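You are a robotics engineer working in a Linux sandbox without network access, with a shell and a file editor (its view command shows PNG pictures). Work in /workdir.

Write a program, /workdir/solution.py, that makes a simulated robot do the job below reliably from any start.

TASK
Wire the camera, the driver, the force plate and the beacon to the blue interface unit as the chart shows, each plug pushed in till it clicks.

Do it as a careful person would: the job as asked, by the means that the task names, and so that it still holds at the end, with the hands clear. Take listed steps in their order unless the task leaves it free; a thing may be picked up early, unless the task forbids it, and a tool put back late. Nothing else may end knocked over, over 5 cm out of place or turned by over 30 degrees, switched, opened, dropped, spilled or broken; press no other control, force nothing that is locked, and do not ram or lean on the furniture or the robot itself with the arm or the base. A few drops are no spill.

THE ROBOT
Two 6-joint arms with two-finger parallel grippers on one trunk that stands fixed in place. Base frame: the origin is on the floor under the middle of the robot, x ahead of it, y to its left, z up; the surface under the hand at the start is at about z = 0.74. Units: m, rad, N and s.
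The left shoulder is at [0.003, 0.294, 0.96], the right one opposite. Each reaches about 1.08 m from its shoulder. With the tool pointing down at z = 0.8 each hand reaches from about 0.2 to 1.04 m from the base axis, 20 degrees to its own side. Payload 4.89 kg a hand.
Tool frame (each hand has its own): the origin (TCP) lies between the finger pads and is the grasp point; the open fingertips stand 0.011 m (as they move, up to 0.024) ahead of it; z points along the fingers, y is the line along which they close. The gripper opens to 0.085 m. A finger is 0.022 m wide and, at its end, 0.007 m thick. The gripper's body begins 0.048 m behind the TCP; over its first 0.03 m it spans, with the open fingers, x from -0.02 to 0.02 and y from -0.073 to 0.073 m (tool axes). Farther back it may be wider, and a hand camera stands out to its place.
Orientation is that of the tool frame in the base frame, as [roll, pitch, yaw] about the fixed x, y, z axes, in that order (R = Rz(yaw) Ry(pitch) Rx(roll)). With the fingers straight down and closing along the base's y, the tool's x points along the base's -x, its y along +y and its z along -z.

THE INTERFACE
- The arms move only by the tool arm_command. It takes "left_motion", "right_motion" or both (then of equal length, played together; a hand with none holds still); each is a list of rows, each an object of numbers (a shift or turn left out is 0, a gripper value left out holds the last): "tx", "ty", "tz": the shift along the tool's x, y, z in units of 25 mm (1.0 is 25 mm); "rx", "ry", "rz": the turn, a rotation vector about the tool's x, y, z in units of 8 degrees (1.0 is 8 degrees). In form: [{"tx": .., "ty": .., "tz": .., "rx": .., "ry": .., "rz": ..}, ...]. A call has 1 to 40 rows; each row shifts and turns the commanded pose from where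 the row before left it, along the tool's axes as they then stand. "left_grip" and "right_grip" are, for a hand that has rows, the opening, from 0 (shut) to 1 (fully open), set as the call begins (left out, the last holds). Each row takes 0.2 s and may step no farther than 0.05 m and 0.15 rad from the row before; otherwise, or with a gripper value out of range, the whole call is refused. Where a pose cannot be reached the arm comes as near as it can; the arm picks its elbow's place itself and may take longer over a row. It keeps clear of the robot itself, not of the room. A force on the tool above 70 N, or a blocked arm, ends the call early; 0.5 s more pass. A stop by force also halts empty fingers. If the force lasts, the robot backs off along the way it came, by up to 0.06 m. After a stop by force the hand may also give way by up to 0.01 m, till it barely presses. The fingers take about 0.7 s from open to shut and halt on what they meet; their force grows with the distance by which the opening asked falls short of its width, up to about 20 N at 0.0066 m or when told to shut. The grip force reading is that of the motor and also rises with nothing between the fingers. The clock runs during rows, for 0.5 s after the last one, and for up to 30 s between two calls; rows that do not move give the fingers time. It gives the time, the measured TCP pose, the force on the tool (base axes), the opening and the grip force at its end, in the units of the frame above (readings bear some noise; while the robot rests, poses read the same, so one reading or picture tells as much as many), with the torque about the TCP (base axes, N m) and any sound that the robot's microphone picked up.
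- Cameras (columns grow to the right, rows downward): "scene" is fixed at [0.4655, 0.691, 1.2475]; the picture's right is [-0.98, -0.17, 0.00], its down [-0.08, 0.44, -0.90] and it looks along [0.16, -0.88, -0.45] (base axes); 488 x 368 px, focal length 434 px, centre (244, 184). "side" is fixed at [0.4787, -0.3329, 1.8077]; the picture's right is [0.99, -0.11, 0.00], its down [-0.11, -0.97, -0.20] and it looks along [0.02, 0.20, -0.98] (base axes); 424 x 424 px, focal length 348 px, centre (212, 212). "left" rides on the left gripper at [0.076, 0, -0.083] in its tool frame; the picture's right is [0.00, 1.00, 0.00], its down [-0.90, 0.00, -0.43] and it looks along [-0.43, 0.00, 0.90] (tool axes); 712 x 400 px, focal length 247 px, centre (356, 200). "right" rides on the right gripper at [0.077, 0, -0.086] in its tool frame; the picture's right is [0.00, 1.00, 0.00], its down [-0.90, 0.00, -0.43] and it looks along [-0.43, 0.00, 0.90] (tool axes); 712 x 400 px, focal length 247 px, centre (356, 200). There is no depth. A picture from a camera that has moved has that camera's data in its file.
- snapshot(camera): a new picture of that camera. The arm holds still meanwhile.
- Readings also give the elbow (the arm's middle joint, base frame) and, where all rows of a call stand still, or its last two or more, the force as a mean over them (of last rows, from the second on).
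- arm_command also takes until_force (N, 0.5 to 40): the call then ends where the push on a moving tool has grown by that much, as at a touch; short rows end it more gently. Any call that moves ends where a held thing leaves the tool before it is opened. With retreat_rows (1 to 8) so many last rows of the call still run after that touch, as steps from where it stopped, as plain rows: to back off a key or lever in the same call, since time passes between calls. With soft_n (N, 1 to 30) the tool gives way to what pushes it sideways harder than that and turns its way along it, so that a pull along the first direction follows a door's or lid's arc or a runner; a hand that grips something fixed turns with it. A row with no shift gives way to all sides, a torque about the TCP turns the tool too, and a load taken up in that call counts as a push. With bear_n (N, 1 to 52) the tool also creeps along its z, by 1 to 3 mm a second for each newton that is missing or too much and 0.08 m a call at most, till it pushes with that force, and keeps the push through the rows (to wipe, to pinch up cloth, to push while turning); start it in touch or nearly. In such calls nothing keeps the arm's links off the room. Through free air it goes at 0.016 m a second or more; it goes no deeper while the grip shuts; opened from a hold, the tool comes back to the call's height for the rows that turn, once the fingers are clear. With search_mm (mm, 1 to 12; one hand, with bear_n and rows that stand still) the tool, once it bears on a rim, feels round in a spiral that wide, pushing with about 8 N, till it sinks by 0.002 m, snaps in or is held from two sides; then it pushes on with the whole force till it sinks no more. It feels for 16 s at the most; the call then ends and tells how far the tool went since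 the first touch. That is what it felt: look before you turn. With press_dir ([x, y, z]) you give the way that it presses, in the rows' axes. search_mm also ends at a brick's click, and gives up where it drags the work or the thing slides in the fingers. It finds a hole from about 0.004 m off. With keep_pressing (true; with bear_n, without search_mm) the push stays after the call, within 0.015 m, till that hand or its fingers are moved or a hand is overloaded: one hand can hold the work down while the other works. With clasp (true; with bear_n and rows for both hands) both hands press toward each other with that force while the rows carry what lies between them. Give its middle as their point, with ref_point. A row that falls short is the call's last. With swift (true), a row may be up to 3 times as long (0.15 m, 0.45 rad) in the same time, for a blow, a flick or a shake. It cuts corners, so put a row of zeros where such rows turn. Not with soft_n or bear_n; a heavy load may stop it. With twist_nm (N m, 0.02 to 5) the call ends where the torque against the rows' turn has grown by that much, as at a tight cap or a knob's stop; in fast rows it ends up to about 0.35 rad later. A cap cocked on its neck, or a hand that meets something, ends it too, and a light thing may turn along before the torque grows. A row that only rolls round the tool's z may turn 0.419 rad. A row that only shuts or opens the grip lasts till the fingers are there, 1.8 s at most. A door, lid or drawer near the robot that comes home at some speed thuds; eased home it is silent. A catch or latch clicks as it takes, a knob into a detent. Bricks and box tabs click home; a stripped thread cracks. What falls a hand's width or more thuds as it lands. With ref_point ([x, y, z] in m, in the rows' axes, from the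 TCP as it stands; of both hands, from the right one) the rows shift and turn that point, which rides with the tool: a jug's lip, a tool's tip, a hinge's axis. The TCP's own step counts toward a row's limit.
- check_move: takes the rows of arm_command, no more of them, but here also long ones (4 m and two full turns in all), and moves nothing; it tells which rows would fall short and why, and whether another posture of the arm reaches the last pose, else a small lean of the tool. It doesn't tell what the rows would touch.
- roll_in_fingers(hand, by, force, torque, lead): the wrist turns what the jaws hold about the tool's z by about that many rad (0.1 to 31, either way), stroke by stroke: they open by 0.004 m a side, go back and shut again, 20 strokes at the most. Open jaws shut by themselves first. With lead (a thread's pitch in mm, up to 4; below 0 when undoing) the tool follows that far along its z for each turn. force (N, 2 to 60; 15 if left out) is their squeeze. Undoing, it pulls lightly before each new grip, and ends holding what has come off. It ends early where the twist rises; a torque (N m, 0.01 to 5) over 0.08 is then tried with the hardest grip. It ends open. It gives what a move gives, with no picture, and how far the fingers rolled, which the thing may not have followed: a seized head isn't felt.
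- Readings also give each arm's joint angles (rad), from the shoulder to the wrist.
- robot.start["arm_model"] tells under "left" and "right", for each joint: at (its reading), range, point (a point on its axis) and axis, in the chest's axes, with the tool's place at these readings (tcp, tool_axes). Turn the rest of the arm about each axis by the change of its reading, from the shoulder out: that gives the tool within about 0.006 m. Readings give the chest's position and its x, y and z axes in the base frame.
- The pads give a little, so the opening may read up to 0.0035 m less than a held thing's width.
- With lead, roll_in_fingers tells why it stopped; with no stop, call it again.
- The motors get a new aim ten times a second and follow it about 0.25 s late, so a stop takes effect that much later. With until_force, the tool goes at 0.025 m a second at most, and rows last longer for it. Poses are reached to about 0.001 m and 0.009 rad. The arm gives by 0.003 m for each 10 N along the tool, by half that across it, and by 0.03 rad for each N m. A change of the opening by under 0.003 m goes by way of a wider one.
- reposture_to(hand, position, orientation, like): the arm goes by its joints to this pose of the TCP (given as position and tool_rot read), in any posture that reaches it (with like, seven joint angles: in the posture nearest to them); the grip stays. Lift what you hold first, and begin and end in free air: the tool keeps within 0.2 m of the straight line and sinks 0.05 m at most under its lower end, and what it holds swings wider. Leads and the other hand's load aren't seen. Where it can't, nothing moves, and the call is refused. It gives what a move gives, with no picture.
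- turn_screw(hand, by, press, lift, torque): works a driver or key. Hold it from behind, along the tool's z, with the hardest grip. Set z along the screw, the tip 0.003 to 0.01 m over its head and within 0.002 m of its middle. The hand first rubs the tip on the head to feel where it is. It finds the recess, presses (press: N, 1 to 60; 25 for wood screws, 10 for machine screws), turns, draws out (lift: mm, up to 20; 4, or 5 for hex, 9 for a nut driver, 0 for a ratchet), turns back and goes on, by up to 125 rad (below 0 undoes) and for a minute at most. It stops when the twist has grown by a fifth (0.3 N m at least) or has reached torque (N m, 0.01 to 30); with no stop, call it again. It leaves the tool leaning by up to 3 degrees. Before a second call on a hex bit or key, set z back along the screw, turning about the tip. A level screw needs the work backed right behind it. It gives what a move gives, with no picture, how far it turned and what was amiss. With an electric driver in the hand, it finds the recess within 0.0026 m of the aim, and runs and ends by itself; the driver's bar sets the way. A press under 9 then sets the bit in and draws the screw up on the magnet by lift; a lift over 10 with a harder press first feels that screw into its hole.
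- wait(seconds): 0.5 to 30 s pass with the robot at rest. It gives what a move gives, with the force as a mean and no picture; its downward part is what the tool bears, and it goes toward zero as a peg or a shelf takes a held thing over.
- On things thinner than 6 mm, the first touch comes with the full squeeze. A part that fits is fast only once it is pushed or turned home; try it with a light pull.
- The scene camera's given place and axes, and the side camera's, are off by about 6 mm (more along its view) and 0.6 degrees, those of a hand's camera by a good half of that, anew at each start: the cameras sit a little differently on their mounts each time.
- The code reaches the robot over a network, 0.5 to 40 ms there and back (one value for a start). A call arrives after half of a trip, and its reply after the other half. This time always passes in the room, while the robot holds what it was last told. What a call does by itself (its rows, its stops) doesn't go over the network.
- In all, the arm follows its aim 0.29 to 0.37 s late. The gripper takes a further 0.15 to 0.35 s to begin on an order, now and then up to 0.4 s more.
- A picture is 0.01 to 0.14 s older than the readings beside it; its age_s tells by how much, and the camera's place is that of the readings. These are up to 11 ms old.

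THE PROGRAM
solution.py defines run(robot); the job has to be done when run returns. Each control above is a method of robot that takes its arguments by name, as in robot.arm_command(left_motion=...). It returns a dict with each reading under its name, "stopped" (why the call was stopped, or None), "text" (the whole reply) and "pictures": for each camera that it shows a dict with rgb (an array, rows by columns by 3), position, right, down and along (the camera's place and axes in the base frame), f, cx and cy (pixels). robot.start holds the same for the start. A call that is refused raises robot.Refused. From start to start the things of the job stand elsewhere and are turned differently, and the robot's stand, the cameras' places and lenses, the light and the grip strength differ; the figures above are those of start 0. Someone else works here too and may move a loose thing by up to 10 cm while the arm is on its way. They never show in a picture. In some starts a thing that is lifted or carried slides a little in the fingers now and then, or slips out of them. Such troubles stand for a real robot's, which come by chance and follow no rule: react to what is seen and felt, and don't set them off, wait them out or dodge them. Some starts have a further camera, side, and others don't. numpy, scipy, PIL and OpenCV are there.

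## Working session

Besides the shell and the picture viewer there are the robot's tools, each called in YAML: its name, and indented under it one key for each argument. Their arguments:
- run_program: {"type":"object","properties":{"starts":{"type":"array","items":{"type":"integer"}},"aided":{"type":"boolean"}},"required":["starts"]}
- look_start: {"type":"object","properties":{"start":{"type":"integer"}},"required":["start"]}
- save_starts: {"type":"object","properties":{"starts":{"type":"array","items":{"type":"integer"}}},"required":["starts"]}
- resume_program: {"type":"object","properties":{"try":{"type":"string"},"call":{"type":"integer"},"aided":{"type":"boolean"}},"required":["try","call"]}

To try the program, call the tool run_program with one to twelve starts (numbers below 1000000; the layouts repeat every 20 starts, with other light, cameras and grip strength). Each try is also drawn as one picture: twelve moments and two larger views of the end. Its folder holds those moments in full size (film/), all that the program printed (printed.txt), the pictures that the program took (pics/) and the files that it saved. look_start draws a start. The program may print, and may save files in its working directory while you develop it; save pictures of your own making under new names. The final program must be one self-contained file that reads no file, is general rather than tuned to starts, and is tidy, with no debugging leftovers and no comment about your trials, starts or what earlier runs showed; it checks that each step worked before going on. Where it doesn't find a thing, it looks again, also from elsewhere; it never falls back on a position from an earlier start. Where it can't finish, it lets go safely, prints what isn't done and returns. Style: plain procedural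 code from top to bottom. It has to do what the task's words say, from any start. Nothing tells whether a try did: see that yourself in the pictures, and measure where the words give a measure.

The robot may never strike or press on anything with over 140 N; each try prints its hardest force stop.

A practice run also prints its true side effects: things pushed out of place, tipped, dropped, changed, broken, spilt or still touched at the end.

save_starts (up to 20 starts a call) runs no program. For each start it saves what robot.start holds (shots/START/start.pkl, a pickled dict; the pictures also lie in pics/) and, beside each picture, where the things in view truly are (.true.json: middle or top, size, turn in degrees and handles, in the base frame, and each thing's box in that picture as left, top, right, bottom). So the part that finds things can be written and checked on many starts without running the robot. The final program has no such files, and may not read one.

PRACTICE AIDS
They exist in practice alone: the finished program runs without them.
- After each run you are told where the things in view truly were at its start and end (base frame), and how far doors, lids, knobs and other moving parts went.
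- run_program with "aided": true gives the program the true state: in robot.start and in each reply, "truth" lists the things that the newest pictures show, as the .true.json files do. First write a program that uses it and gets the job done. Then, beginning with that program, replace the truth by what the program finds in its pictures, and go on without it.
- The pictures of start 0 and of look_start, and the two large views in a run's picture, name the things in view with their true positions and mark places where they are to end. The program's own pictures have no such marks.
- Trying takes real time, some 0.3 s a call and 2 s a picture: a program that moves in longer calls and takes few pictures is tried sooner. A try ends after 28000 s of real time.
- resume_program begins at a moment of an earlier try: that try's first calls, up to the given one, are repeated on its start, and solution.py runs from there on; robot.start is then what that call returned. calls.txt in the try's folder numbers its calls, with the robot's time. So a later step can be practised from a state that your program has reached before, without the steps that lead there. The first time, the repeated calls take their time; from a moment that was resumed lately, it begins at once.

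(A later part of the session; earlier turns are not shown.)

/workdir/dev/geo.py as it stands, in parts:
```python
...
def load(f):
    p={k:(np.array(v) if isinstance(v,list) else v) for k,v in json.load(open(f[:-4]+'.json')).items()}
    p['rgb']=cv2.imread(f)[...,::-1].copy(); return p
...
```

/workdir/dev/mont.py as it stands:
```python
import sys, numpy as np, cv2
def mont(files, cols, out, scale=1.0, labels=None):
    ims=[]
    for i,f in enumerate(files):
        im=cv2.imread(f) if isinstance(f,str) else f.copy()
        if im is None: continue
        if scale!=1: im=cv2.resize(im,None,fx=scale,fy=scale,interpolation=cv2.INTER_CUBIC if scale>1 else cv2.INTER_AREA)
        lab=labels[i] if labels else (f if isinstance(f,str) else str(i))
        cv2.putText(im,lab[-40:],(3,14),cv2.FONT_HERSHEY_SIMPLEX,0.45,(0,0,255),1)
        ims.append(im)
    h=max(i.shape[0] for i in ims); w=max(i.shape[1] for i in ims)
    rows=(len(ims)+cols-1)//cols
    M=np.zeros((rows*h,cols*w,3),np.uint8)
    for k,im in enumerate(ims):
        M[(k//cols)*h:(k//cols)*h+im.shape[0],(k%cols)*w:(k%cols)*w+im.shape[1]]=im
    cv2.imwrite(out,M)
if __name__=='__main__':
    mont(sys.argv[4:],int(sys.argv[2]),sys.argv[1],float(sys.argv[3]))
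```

View /workdir/runs/019_start1206/film.png

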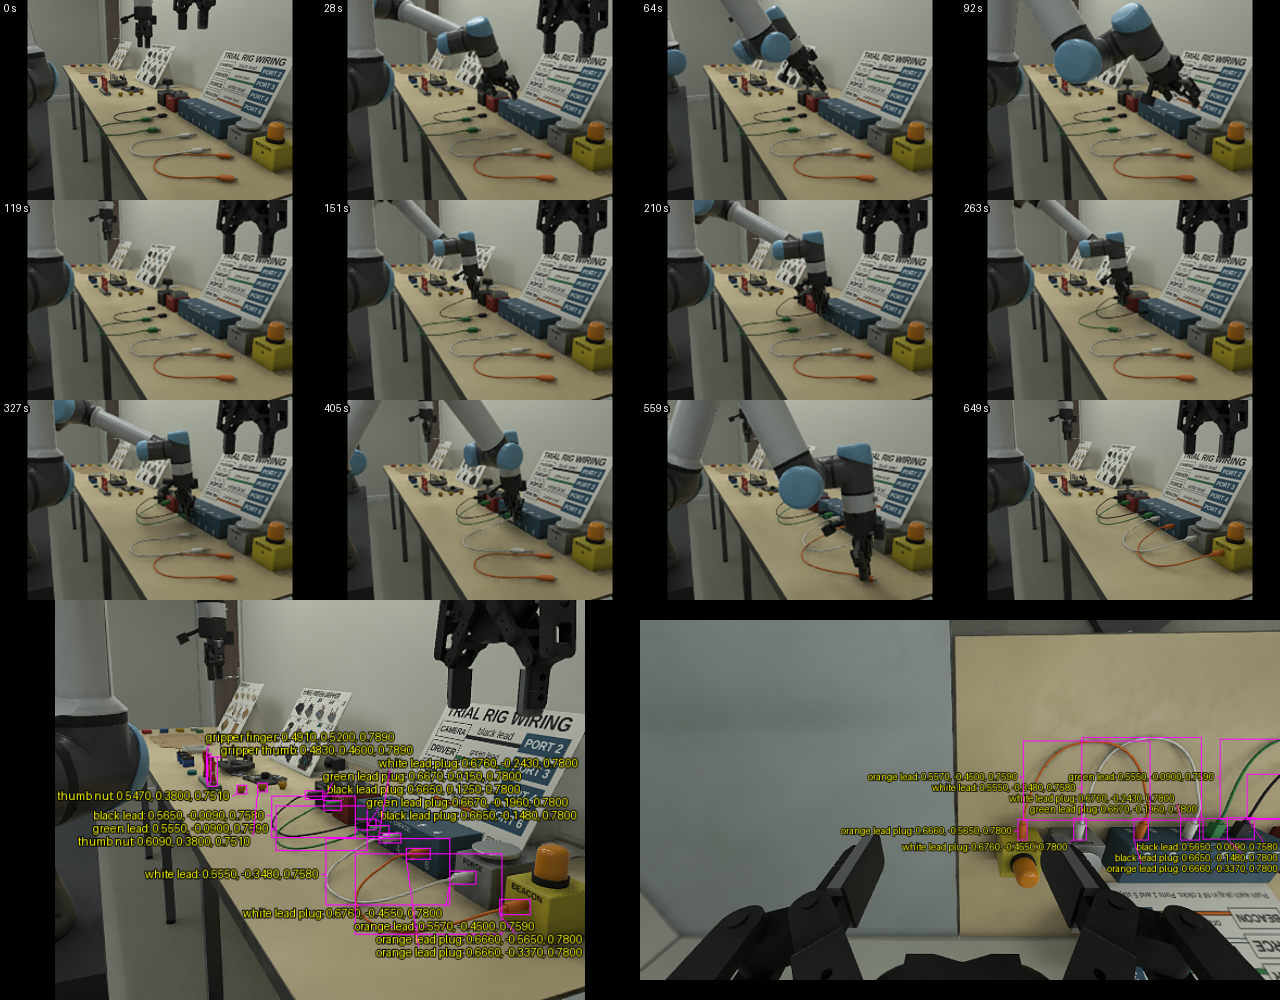

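run_program:
  starts: [1210,1211,1212,1213,1214,1215,1216,1217,1218,1219]

```text
start 1210: the program ran to its end; ended at 672 s after 370 calls; force stops 0; side effects: none; picture: runs/020_start1210/film.png
truly, at the start (base frame, m): black lead middle [0.52, 0.085, 0.743]; black lead plug middle [0.596, 0.197, 0.747], turned -62.0 degrees; black lead plug middle [0.655, 0.087, 0.747], turned -62.0 degrees; green lead middle [0.441, -0.06, 0.743]; green lead plug middle [0.571, -0.019, 0.748], turned -100.0 degrees; green lead plug middle [0.55, -0.142, 0.748], turned -100.0 degrees; white lead middle [0.5, -0.209, 0.743]; white lead plug middle [0.616, -0.277, 0.748], turned -102.0 degrees; white lead plug middle [0.641, -0.156, 0.748], turned -102.0 degrees; orange lead middle [0.385, -0.344, 0.737]; orange lead plug middle [0.489, -0.428, 0.747], turned -102.0 degrees; orange lead plug middle [0.514, -0.309, 0.747], turned -102.0 degrees
truly, at the end (base frame, m): black lead middle [0.616, 0.087, 0.762]; black lead plug middle [0.715, 0.225, 0.78], turned -89.0 degrees; black lead plug middle [0.716, -0.049, 0.78], turned -90.0 degrees; green lead middle [0.605, 0.008, 0.758]; green lead plug middle [0.717, 0.115, 0.78], turned -90.0 degrees; green lead plug middle [0.717, -0.096, 0.78], turned -90.0 degrees; white lead middle [0.607, -0.263, 0.759]; white lead plug middle [0.726, -0.355, 0.78], turned -90.0 degrees; white lead plug middle [0.726, -0.143, 0.78], turned -90.0 degrees; orange lead middle [0.607, -0.352, 0.76]; orange lead plug middle [0.716, -0.465, 0.78], turned -90.0 degrees; orange lead plug middle [0.716, -0.237, 0.78], turned -90.0 degrees; thumb nut middle [0.597, 0.48, 0.751], turned -90.0 degrees; gripper finger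 middle [0.541, 0.62, 0.789], turned -90.0 degrees; thumb nut middle [0.659, 0.48, 0.751], turned -90.0 degrees; thumb nut middle [0.721, 0.48, 0.751], turned -90.0 degrees
All four leads are wired as the chart shows; each plug clicked and sits home.

start 1211: the program ran to its end; ended at 656 s after 380 calls; force stops 0; side effects: none; picture: runs/020_start1211/film.png
truly, at the start (base frame, m): black lead middle [0.492, 0.172, 0.743]; black lead plug middle [0.607, 0.241, 0.747], turned -86.0 degrees; black lead plug middle [0.615, 0.117, 0.747], turned -86.0 degrees; green lead middle [0.484, -0.013, 0.743]; green lead plug middle [0.62, -0.019, 0.748], turned -119.0 degrees; green lead plug middle [0.56, -0.127, 0.748], turned -119.0 degrees; white lead middle [0.484, -0.229, 0.743]; white lead plug middle [0.607, -0.303, 0.748], turned -96.0 degrees; white lead plug middle [0.619, -0.18, 0.748], turned -96.0 degrees; orange lead middle [0.438, -0.253, 0.744]; orange lead plug middle [0.527, -0.354, 0.747], turned -112.0 degrees; orange lead plug middle [0.572, -0.241, 0.747], turned -110.0 degrees
truly, at the end (base frame, m): black lead middle [0.617, 0.088, 0.758]; black lead plug middle [0.715, 0.225, 0.78], turned -90.0 degrees; black lead plug middle [0.715, -0.05, 0.78], turned -90.0 degrees; green lead middle [0.605, 0.007, 0.759]; green lead plug middle [0.717, 0.115, 0.78], turned -90.0 degrees; green lead plug middle [0.717, -0.097, 0.78], turned -90.0 degrees; white lead middle [0.605, -0.25, 0.758]; white lead plug middle [0.726, -0.355, 0.78], turned -90.0 degrees; white lead plug middle [0.726, -0.143, 0.78], turned -90.0 degrees; orange lead middle [0.607, -0.352, 0.759]; orange lead plug middle [0.716, -0.465, 0.78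], turned -90.0 degrees; orange lead plug middle [0.716, -0.237, 0.78], turned -90.0 degrees; palm plate middle [0.718, 0.617, 0.753], turned -78.0 degrees
All four leads are wired as the chart shows; each plug clicked and sits home.

start 1212: the program ran to its end; ended at 646 s after 376 calls; force stops 0; side effects: none; picture: runs/020_start1212/film.png
truly, at the start (base frame, m): black lead middle [0.479, 0.146, 0.743]; black lead plug middle [0.567, 0.248, 0.747], turned -68.0 degrees; black lead plug middle [0.613, 0.132, 0.747], turned -68.0 degrees; green lead middle [0.477, -0.072, 0.743]; green lead plug middle [0.58, 0.017, 0.748], turned -76.0 degrees; green lead plug middle [0.61, -0.104, 0.748], turned -76.0 degrees; white lead middle [0.452, -0.134, 0.744]; white lead plug middle [0.593, -0.16, 0.748], turned -75.0 degrees; white lead plug middle [0.562, -0.041, 0.748], turned -75.0 degrees; orange lead middle [0.555, -0.528, 0.743]; orange lead plug middle [0.689, -0.543, 0.747], turned -69.0 degrees; orange lead plug middle [0.645, -0.427, 0.747], turned -69.0 degrees
truly, at the end (base frame, m): black lead middle [0.617, 0.092, 0.758]; black lead plug middle [0.715, 0.225, 0.78], turned -90.0 degrees; black lead plug middle [0.715, -0.049, 0.78], turned -91.0 degrees; green lead middle [0.605, 0.01, 0.759]; green lead plug middle [0.717, 0.115, 0.78], turned -90.0 degrees; green lead plug middle [0.717, -0.097, 0.78], turned -90.0 degrees; white lead middle [0.605, -0.249, 0.758]; white lead plug middle [0.726, -0.355, 0.78], turned -90.0 degrees; white lead plug middle [0.726, -0.144, 0.78], turned -90.0 degrees; orange lead middle [0.607, -0.352, 0.759]; orange lead plug middle [0.716, -0.465, 0.78], turned -90.0 degrees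; orange lead plug middle [0.716, -0.237, 0.78], turned -90.0 degrees; thumb nut middle [0.721, 0.48, 0.751], turned -90.0 degrees
All four leads are wired as the chart shows; each plug clicked and sits home.

start 1213: the program ran to its end; ended at 658 s after 362 calls; force stops 0; side effects: none; picture: runs/020_start1213/film.png
truly, at the start (base frame, m): black lead middle [0.455, 0.217, 0.743]; black lead plug middle [0.589, 0.208, 0.747], turned -122.0 degrees; black lead plug middle [0.524, 0.102, 0.747], turned -121.0 degrees; green lead middle [0.499, 0.036, 0.743]; green lead plug middle [0.641, 0.052, 0.748], turned -117.0 degrees; green lead plug middle [0.586, -0.059, 0.748], turned -116.0 degrees; white lead middle [0.483, -0.161, 0.743]; white lead plug middle [0.584, -0.264, 0.748], turned -110.0 degrees; white lead plug middle [0.627, -0.148, 0.748], turned -110.0 degrees; orange lead middle [0.465, -0.467, 0.743]; orange lead plug middle [0.6, -0.476, 0.747], turned -66.0 degrees; orange lead plug middle [0.55, -0.362, 0.747], turned -66.0 degrees
truly, at the end (base frame, m): black lead middle [0.615, 0.088, 0.761]; black lead plug middle [0.715, 0.225, 0.78], turned -90.0 degrees; black lead plug middle [0.715, -0.049, 0.78], turned -91.0 degrees; green lead middle [0.606, 0.002, 0.758]; green lead plug middle [0.717, 0.115, 0.78], turned -90.0 degrees; green lead plug middle [0.717, -0.097, 0.78], turned -90.0 degrees; white lead middle [0.605, -0.25, 0.758]; white lead plug middle [0.726, -0.355, 0.78], turned -90.0 degrees; white lead plug middle [0.726, -0.143, 0.78], turned -90.0 degrees; orange lead middle [0.607, -0.352, 0.76]; orange lead plug middle [0.716, -0.465, 0.78], turned -90.0 degrees; orange lead plug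 middle [0.716, -0.237, 0.78], turned -90.0 degrees; gripper thumb middle [0.533, 0.56, 0.789], turned -90.0 degrees; thumb nut middle [0.597, 0.48, 0.751], turned -90.0 degrees; thumb nut middle [0.659, 0.48, 0.751], turned -90.0 degrees; thumb nut middle [0.721, 0.48, 0.751], turned -90.0 degrees
All four leads are wired as the chart shows; each plug clicked and sits home.

start 1214: the program ran to its end; ended at 744 s after 429 calls; force stops 0; side effects: none; picture: runs/020_start1214/film.png
truly, at the start (base frame, m): black lead middle [0.482, 0.162, 0.743]; black lead plug middle [0.577, 0.258, 0.747], turned -72.0 degrees; black lead plug middle [0.615, 0.14, 0.747], turned -72.0 degrees; green lead middle [0.497, -0.007, 0.743]; green lead plug middle [0.61, 0.07, 0.748], turned -83.0 degrees; green lead plug middle [0.625, -0.053, 0.748], turned -83.0 degrees; white lead middle [0.482, -0.237, 0.743]; white lead plug middle [0.623, -0.267, 0.748], turned -76.0 degrees; white lead plug middle [0.594, -0.147, 0.748], turned -76.0 degrees; orange lead middle [0.547, -0.496, 0.743]; orange lead plug middle [0.681, -0.516, 0.747], turned -71.0 degrees; orange lead plug middle [0.64, -0.399, 0.747], turned -71.0 degrees
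truly, at the end (base frame, m): black lead middle [0.616, 0.087, 0.762]; black lead plug middle [0.715, 0.225, 0.78], turned -90.0 degrees; black lead plug middle [0.715, -0.05, 0.78], turned -90.0 degrees; green lead middle [0.605, 0.012, 0.758]; green lead plug middle [0.717, 0.115, 0.78], turned -90.0 degrees; green lead plug middle [0.717, -0.097, 0.78], turned -90.0 degrees; white lead middle [0.605, -0.25, 0.758]; white lead plug middle [0.726, -0.355, 0.78], turned -90.0 degrees; white lead plug middle [0.726, -0.144, 0.78], turned -90.0 degrees; orange lead middle [0.607, -0.352, 0.759]; orange lead plug middle [0.716, -0.465, 0.78], turned -90.0 degrees; orange lead plug middle [0.716, -0.238, 0.78], turned -90.0 degrees
All four leads are wired as the chart shows; each plug clicked and sits home.

start 1215: the program ran to its end; ended at 629 s after 367 calls; force stops 0; side effects: none; picture: runs/020_start1215/film.png
truly, at the start (base frame, m): black lead middle [0.566, 0.297, 0.743]; black lead plug middle [0.7, 0.311, 0.747], turned -111.0 degrees; black lead plug middle [0.654, 0.196, 0.747], turned -111.0 degrees; green lead middle [0.502, 0.08, 0.743]; green lead plug middle [0.638, 0.069, 0.748], turned -122.0 degrees; green lead plug middle [0.573, -0.036, 0.748], turned -122.0 degrees; white lead middle [0.541, -0.293, 0.743]; white lead plug middle [0.667, -0.361, 0.748], turned -93.0 degrees; white lead plug middle [0.674, -0.238, 0.748], turned -93.0 degrees; orange lead middle [0.501, -0.454, 0.743]; orange lead plug middle [0.635, -0.446, 0.747], turned -59.0 degrees; orange lead plug middle [0.572, -0.339, 0.747], turned -59.0 degrees
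truly, at the end (base frame, m): black lead middle [0.615, 0.089, 0.762]; black lead plug middle [0.715, 0.225, 0.78], turned -89.0 degrees; black lead plug middle [0.715, -0.049, 0.78], turned -90.0 degrees; green lead middle [0.605, 0.009, 0.758]; green lead plug middle [0.717, 0.115, 0.78], turned -90.0 degrees; green lead plug middle [0.717, -0.096, 0.78], turned -90.0 degrees; white lead middle [0.605, -0.249, 0.758]; white lead plug middle [0.726, -0.355, 0.78], turned -90.0 degrees; white lead plug middle [0.726, -0.143, 0.78], turned -90.0 degrees; orange lead middle [0.607, -0.352, 0.759]; orange lead plug middle [0.716, -0.465, 0.78], turned -90.0 degrees; orange lead plug middle [0.716, -0.237, 0.78], turned -90.0 degrees; gripper thumb middle [0.533, 0.56, 0.789], turned -90.0 degrees; thumb nut middle [0.597, 0.48, 0.751], turned -90.0 degrees; thumb nut middle [0.659, 0.48, 0.751], turned -90.0 degrees; palm plate middle [0.718, 0.618, 0.753], turned -78.0 degrees
All four leads are wired as the chart shows; each plug clicked and sits home.

start 1216: the program ran to its end; ended at 715 s after 393 calls; force stops 0; side effects: none; picture: runs/020_start1216/film.png
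truly, at the start (base frame, m): black lead middle [0.545, 0.162, 0.743]; black lead plug middle [0.669, 0.214, 0.747], turned -95.0 degrees; black lead plug middle [0.659, 0.091, 0.747], turned -95.0 degrees; green lead middle [0.539, -0.11, 0.744]; green lead plug middle [0.609, 0.006, 0.748], turned -58.0 degrees; green lead plug middle [0.675, -0.099, 0.748], turned -58.0 degrees; white lead middle [0.472, -0.197, 0.743]; white lead plug middle [0.612, -0.227, 0.748], turned -77.0 degrees; white lead plug middle [0.584, -0.107, 0.748], turned -77.0 degrees; orange lead middle [0.441, -0.422, 0.743]; orange lead plug middle [0.574, -0.438, 0.747], turned -70.0 degrees; orange lead plug middle [0.531, -0.323, 0.747], turned -70.0 degrees; wiring chart middle [0.993, -0.058, 0.873], turned -89.0 degrees
truly, at the end (base frame, m): black lead middle [0.616, 0.089, 0.762]; black lead plug middle [0.715, 0.225, 0.78], turned -90.0 degrees; black lead plug middle [0.715, -0.049, 0.78], turned -90.0 degrees; green lead middle [0.605, 0.01, 0.757]; green lead plug middle [0.717, 0.115, 0.78], turned -90.0 degrees; green lead plug middle [0.717, -0.096, 0.779], turned -90.0 degrees; white lead middle [0.606, -0.248, 0.758]; white lead plug middle [0.726, -0.355, 0.78], turned -90.0 degrees; white lead plug middle [0.726, -0.143, 0.78], turned -90.0 degrees; orange lead middle [0.607, -0.352, 0.759]; orange lead plug middle [0.716, -0.465, 0.78], turned -90.0 degrees; orange lead plug middle [0.716, -0.237, 0.779], turned -90.0 degrees; gripper thumb middle [0.533, 0.56, 0.789], turned -90.0 degrees; gripper finger middle [0.541, 0.62, 0.789], turned -90.0 degrees
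All four leads are wired as the chart shows; each plug clicked and sits home.

start 1217: the program ran to its end; ended at 710 s after 396 calls; force stops 0; side effects: none; picture: runs/020_start1217/film.png
truly, at the start (base frame, m): black lead middle [0.452, 0.281, 0.743]; black lead plug middle [0.586, 0.297, 0.747], turned -111.0 degrees; black lead plug middle [0.542, 0.181, 0.747], turned -110.0 degrees; green lead middle [0.412, -0.066, 0.744]; green lead plug middle [0.488, 0.047, 0.748], turned -62.0 degrees; green lead plug middle [0.547, -0.062, 0.748], turned -61.0 degrees; white lead middle [0.368, -0.199, 0.743]; white lead plug middle [0.5, -0.253, 0.748], turned -86.0 degrees; white lead plug middle [0.495, -0.127, 0.748], turned -91.0 degrees; orange lead middle [0.44, -0.373, 0.743]; orange lead plug middle [0.497, -0.495, 0.747], turned -128.0 degrees; orange lead plug middle [0.572, -0.397, 0.747], turned -128.0 degrees; wiring chart middle [0.878, -0.115, 0.873], turned -85.0 degrees
truly, at the end (base frame, m): black lead middle [0.516, 0.088, 0.759]; black lead plug middle [0.615, 0.225, 0.78], turned -90.0 degrees; black lead plug middle [0.615, -0.049, 0.78], turned -90.0 degrees; green lead middle [0.512, -0.013, 0.758]; green lead plug middle [0.617, 0.115, 0.78], turned -89.0 degrees; green lead plug middle [0.618, -0.096, 0.78], turned -90.0 degrees; white lead middle [0.522, -0.214, 0.759]; white lead plug middle [0.626, -0.355, 0.78], turned -90.0 degrees; white lead plug middle [0.626, -0.143, 0.78], turned -90.0 degrees; orange lead middle [0.508, -0.35, 0.759]; orange lead plug middle [0.616, -0.465, 0.78], turned -91.0 degrees; orange lead plug middle [0.616, -0.237, 0.78], turned -90.0 degrees; gripper finger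 middle [0.441, 0.62, 0.789], turned -90.0 degrees
All four leads are wired as the chart shows; each plug clicked and sits home.

start 1218: the program ran to its end; ended at 638 s after 371 calls; force stops 0; side effects: none; picture: runs/020_start1218/film.png
truly, at the start (base frame, m): black lead middle [0.567, 0.067, 0.743]; black lead plug middle [0.681, 0.139, 0.747], turned -85.0 degrees; black lead plug middle [0.692, 0.016, 0.747], turned -85.0 degrees; green lead middle [0.52, -0.071, 0.744]; green lead plug middle [0.615, 0.026, 0.748], turned -71.0 degrees; green lead plug middle [0.654, -0.091, 0.748], turned -72.0 degrees; white lead middle [0.481, -0.182, 0.744]; white lead plug middle [0.578, -0.285, 0.748], turned -116.0 degrees; white lead plug middle [0.627, -0.177, 0.748], turned -108.0 degrees; orange lead middle [0.524, -0.418, 0.743]; orange lead plug middle [0.629, -0.503, 0.747], turned -101.0 degrees; orange lead plug middle [0.653, -0.381, 0.747], turned -101.0 degrees
truly, at the end (base frame, m): black lead middle [0.618, 0.042, 0.757]; black lead plug middle [0.715, 0.175, 0.78], turned -90.0 degrees; black lead plug middle [0.715, -0.099, 0.78], turned -90.0 degrees; green lead middle [0.605, -0.041, 0.759]; green lead plug middle [0.717, 0.065, 0.78], turned -90.0 degrees; green lead plug middle [0.718, -0.146, 0.78], turned -90.0 degrees; white lead middle [0.607, -0.301, 0.757]; white lead plug middle [0.726, -0.405, 0.78], turned -90.0 degrees; white lead plug middle [0.726, -0.193, 0.78], turned -90.0 degrees; orange lead middle [0.608, -0.398, 0.758]; orange lead plug middle [0.716, -0.515, 0.78], turned -90.0 degrees; orange lead plug middle [0.716, -0.287, 0.78], turned -90.0 degrees; thumb nut middle [0.721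, 0.43, 0.751], turned -90.0 degrees
All four leads are wired as the chart shows; each plug clicked and sits home.

start 1219: the program ran to its end; ended at 625 s after 365 calls; force stops 0; side effects: none; picture: runs/020_start1219/film.png
truly, at the start (base frame, m): black lead middle [0.42, 0.171, 0.743]; black lead plug middle [0.541, 0.229, 0.747], turned -85.0 degrees; black lead plug middle [0.538, 0.124, 0.747], turned -86.0 degrees; green lead middle [0.448, 0.029, 0.743]; green lead plug middle [0.584, 0.054, 0.748], turned -102.0 degrees; green lead plug middle [0.546, -0.063, 0.748], turned -107.0 degrees; white lead middle [0.435, -0.241, 0.743]; white lead plug middle [0.578, -0.259, 0.748], turned -72.0 degrees; white lead plug middle [0.539, -0.141, 0.748], turned -72.0 degrees; orange lead middle [0.5, -0.418, 0.743]; orange lead plug middle [0.631, -0.451, 0.747], turned -76.0 degrees; orange lead plug middle [0.602, -0.33, 0.747], turned -76.0 degrees
truly, at the end (base frame, m): black lead middle [0.566, 0.087, 0.762]; black lead plug middle [0.665, 0.225, 0.78], turned -90.0 degrees; black lead plug middle [0.665, -0.05, 0.78], turned -90.0 degrees; green lead middle [0.556, 0.012, 0.758]; green lead plug middle [0.667, 0.115, 0.78], turned -90.0 degrees; green lead plug middle [0.667, -0.096, 0.78], turned -90.0 degrees; white lead middle [0.555, -0.249, 0.759]; white lead plug middle [0.676, -0.355, 0.78], turned -90.0 degrees; white lead plug middle [0.676, -0.144, 0.78], turned -90.0 degrees; orange lead middle [0.557, -0.353, 0.758]; orange lead plug middle [0.665, -0.465, 0.78], turned -90.0 degrees; orange lead plug middle [0.666, -0.238, 0.78], turned -90.0 degrees; gripper thumb middle [0.483, 0.56, 0.789], turned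 -90.0 degrees
All four leads are wired as the chart shows; each plug clicked and sits home.
```

```bash
cd /workdir && for d in runs/019* runs/020*; do echo -n "${d: -4}:$(grep -c snapshot $d/calls.txt) "; done; echo; ls runs/020_start1214 runs/020_start1214/pics | head -20; ls runs/020_start1214/pics | wc -l; cat runs/020_start1214/printed.txt; cat $(ls runs/020_start1214/pics/*.json | tail -1) | head -c 600
```

```text
1200:71 1201:64 1202:64 1203:64 1204:64 1205:65 1206:64 1207:70 1208:64 1209:64 1210:68 1211:67 1212:64 1213:64 1214:75 1215:64 1216:67 1217:67 1218:64 1219:64 
runs/020_start1214:
calls.txt
film
film.png
pics
printed.txt
solution.py

runs/020_start1214/pics:
000_left.json
000_left.png
000_right.json
000_right.png
000_scene.json
000_scene.png
000_side.json
000_side.png
004_left.json
004_left.png
007_left.json
158
All four leads are wired as the chart shows; each plug clicked and sits home.
{"position": [0.6797, -0.2401, 1.0176], "right": [-0.0016, 1.0, -0.0006], "down": [0.9016, 0.0017, 0.4324], "along": [0.4324, 0.0001, -0.9017], "f": 246.9, "cx": 356.0, "cy": 200.0, "age_s": 0.023}
```

```bash
cd /workdir && cat > dev/seq.py <<'E'
import sys,glob,json
for d in sorted(sum((glob.glob(a) for a in sys.argv[1:]),[])):
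    s=[]
    for f in sorted(glob.glob(d+'/pics/*.json'),key=lambda f:int(f.split('/')[-1].split('_')[0])):
        n=int(f.split('/')[-1].split('_')[0]); j=json.load(open(f)); z=j['position'][2]; a=j['along'][2]
        if n: s.append((n,'S' if z>1.04 and a<-0.88 else 'D' if z>1.0 and a<-0.88 else 'h' if 0.9<z<0.935 and a<-0.75 else 'g' if z<0.856 and a<-0.7 else 'p' if z<0.9 and a<-0.6 else '.'))
    t=''.join(c for n,c in s); i=t.index('S'); 
    odd=[]; k=i
    parts=['S'+p for p in t[i:-8].split('S')[1:]]
    for p in parts:
        odd.append('ok' if p=='Shgp' else '%s@%s'%(p,','.join(str(n) for n,c in s[k:k+len(p)]))); k+=len(p)
    if len(t)!=64: print(d[-4:],i,' '.join(odd),t[-8:])
E
python3 dev/seq.py 'runs/019*' 'runs/020*'
```

```text
1200 24 ShgpDDD@83,87,98,102,113,115,117 ok ok ok ok ok ok ok ok DDDDDDDD
1205 24 ok ok ok Shgpp@201,204,214,218,229 ok ok ok ok DDDDDDDD
1207 24 ok ok S@157 SD@159,161 S@176 SD@178,181 ok ok ok ok ok ok DDDDDDDD
1210 24 ok ok ok ok ok ok S@320 S@323 S@325 S@327 ok ok DDDDDDDD
1211 24 ok ok ShD@158,161,164 ok ok ok ok ok ok DDDDDDDD
1214 24 ShgpppppDDD@82,86,98,102,113,124,134,145,156,158,160 ok ok ok ok ok ok ok ok DDDDDDDD
1216 24 ok ok ok ShD@198,201,225 ok ok ok ok ok DDDDDDDD
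1217 24 ok ok ok ShD@201,204,228 ok ok ok ok ok DDDDDDDD
```

```bash
cd /workdir && cat > dev/showp.py <<'E'
import sys; sys.path.insert(0,'/workdir/dev')
from ld import *
ims=[];labs=[]
for a in sys.argv[3:]:
    d,ix=a.split(':'); d=glob.glob('/workdir/runs/'+d)[0]
    for i in ix.split(','):
        im=cv2.imread(glob.glob(d+'/pics/%03d_*.png'%int(i))[0])[::-1,::-1]
        ims.append(im[40:,156:556].copy()); labs.append(d[-4:]+' '+i)
mont(ims,int(sys.argv[1]),'/workdir/v/a.png',float(sys.argv[2]),labs)
E
python3 dev/showp.py 4 1 '019*1200:87,98,102,113' '020*1214:98,102,113,145' '020*1216:201,225' '020*1217:204,228' '020*1210:320,323,325,327'
```

```text
(no output)
```

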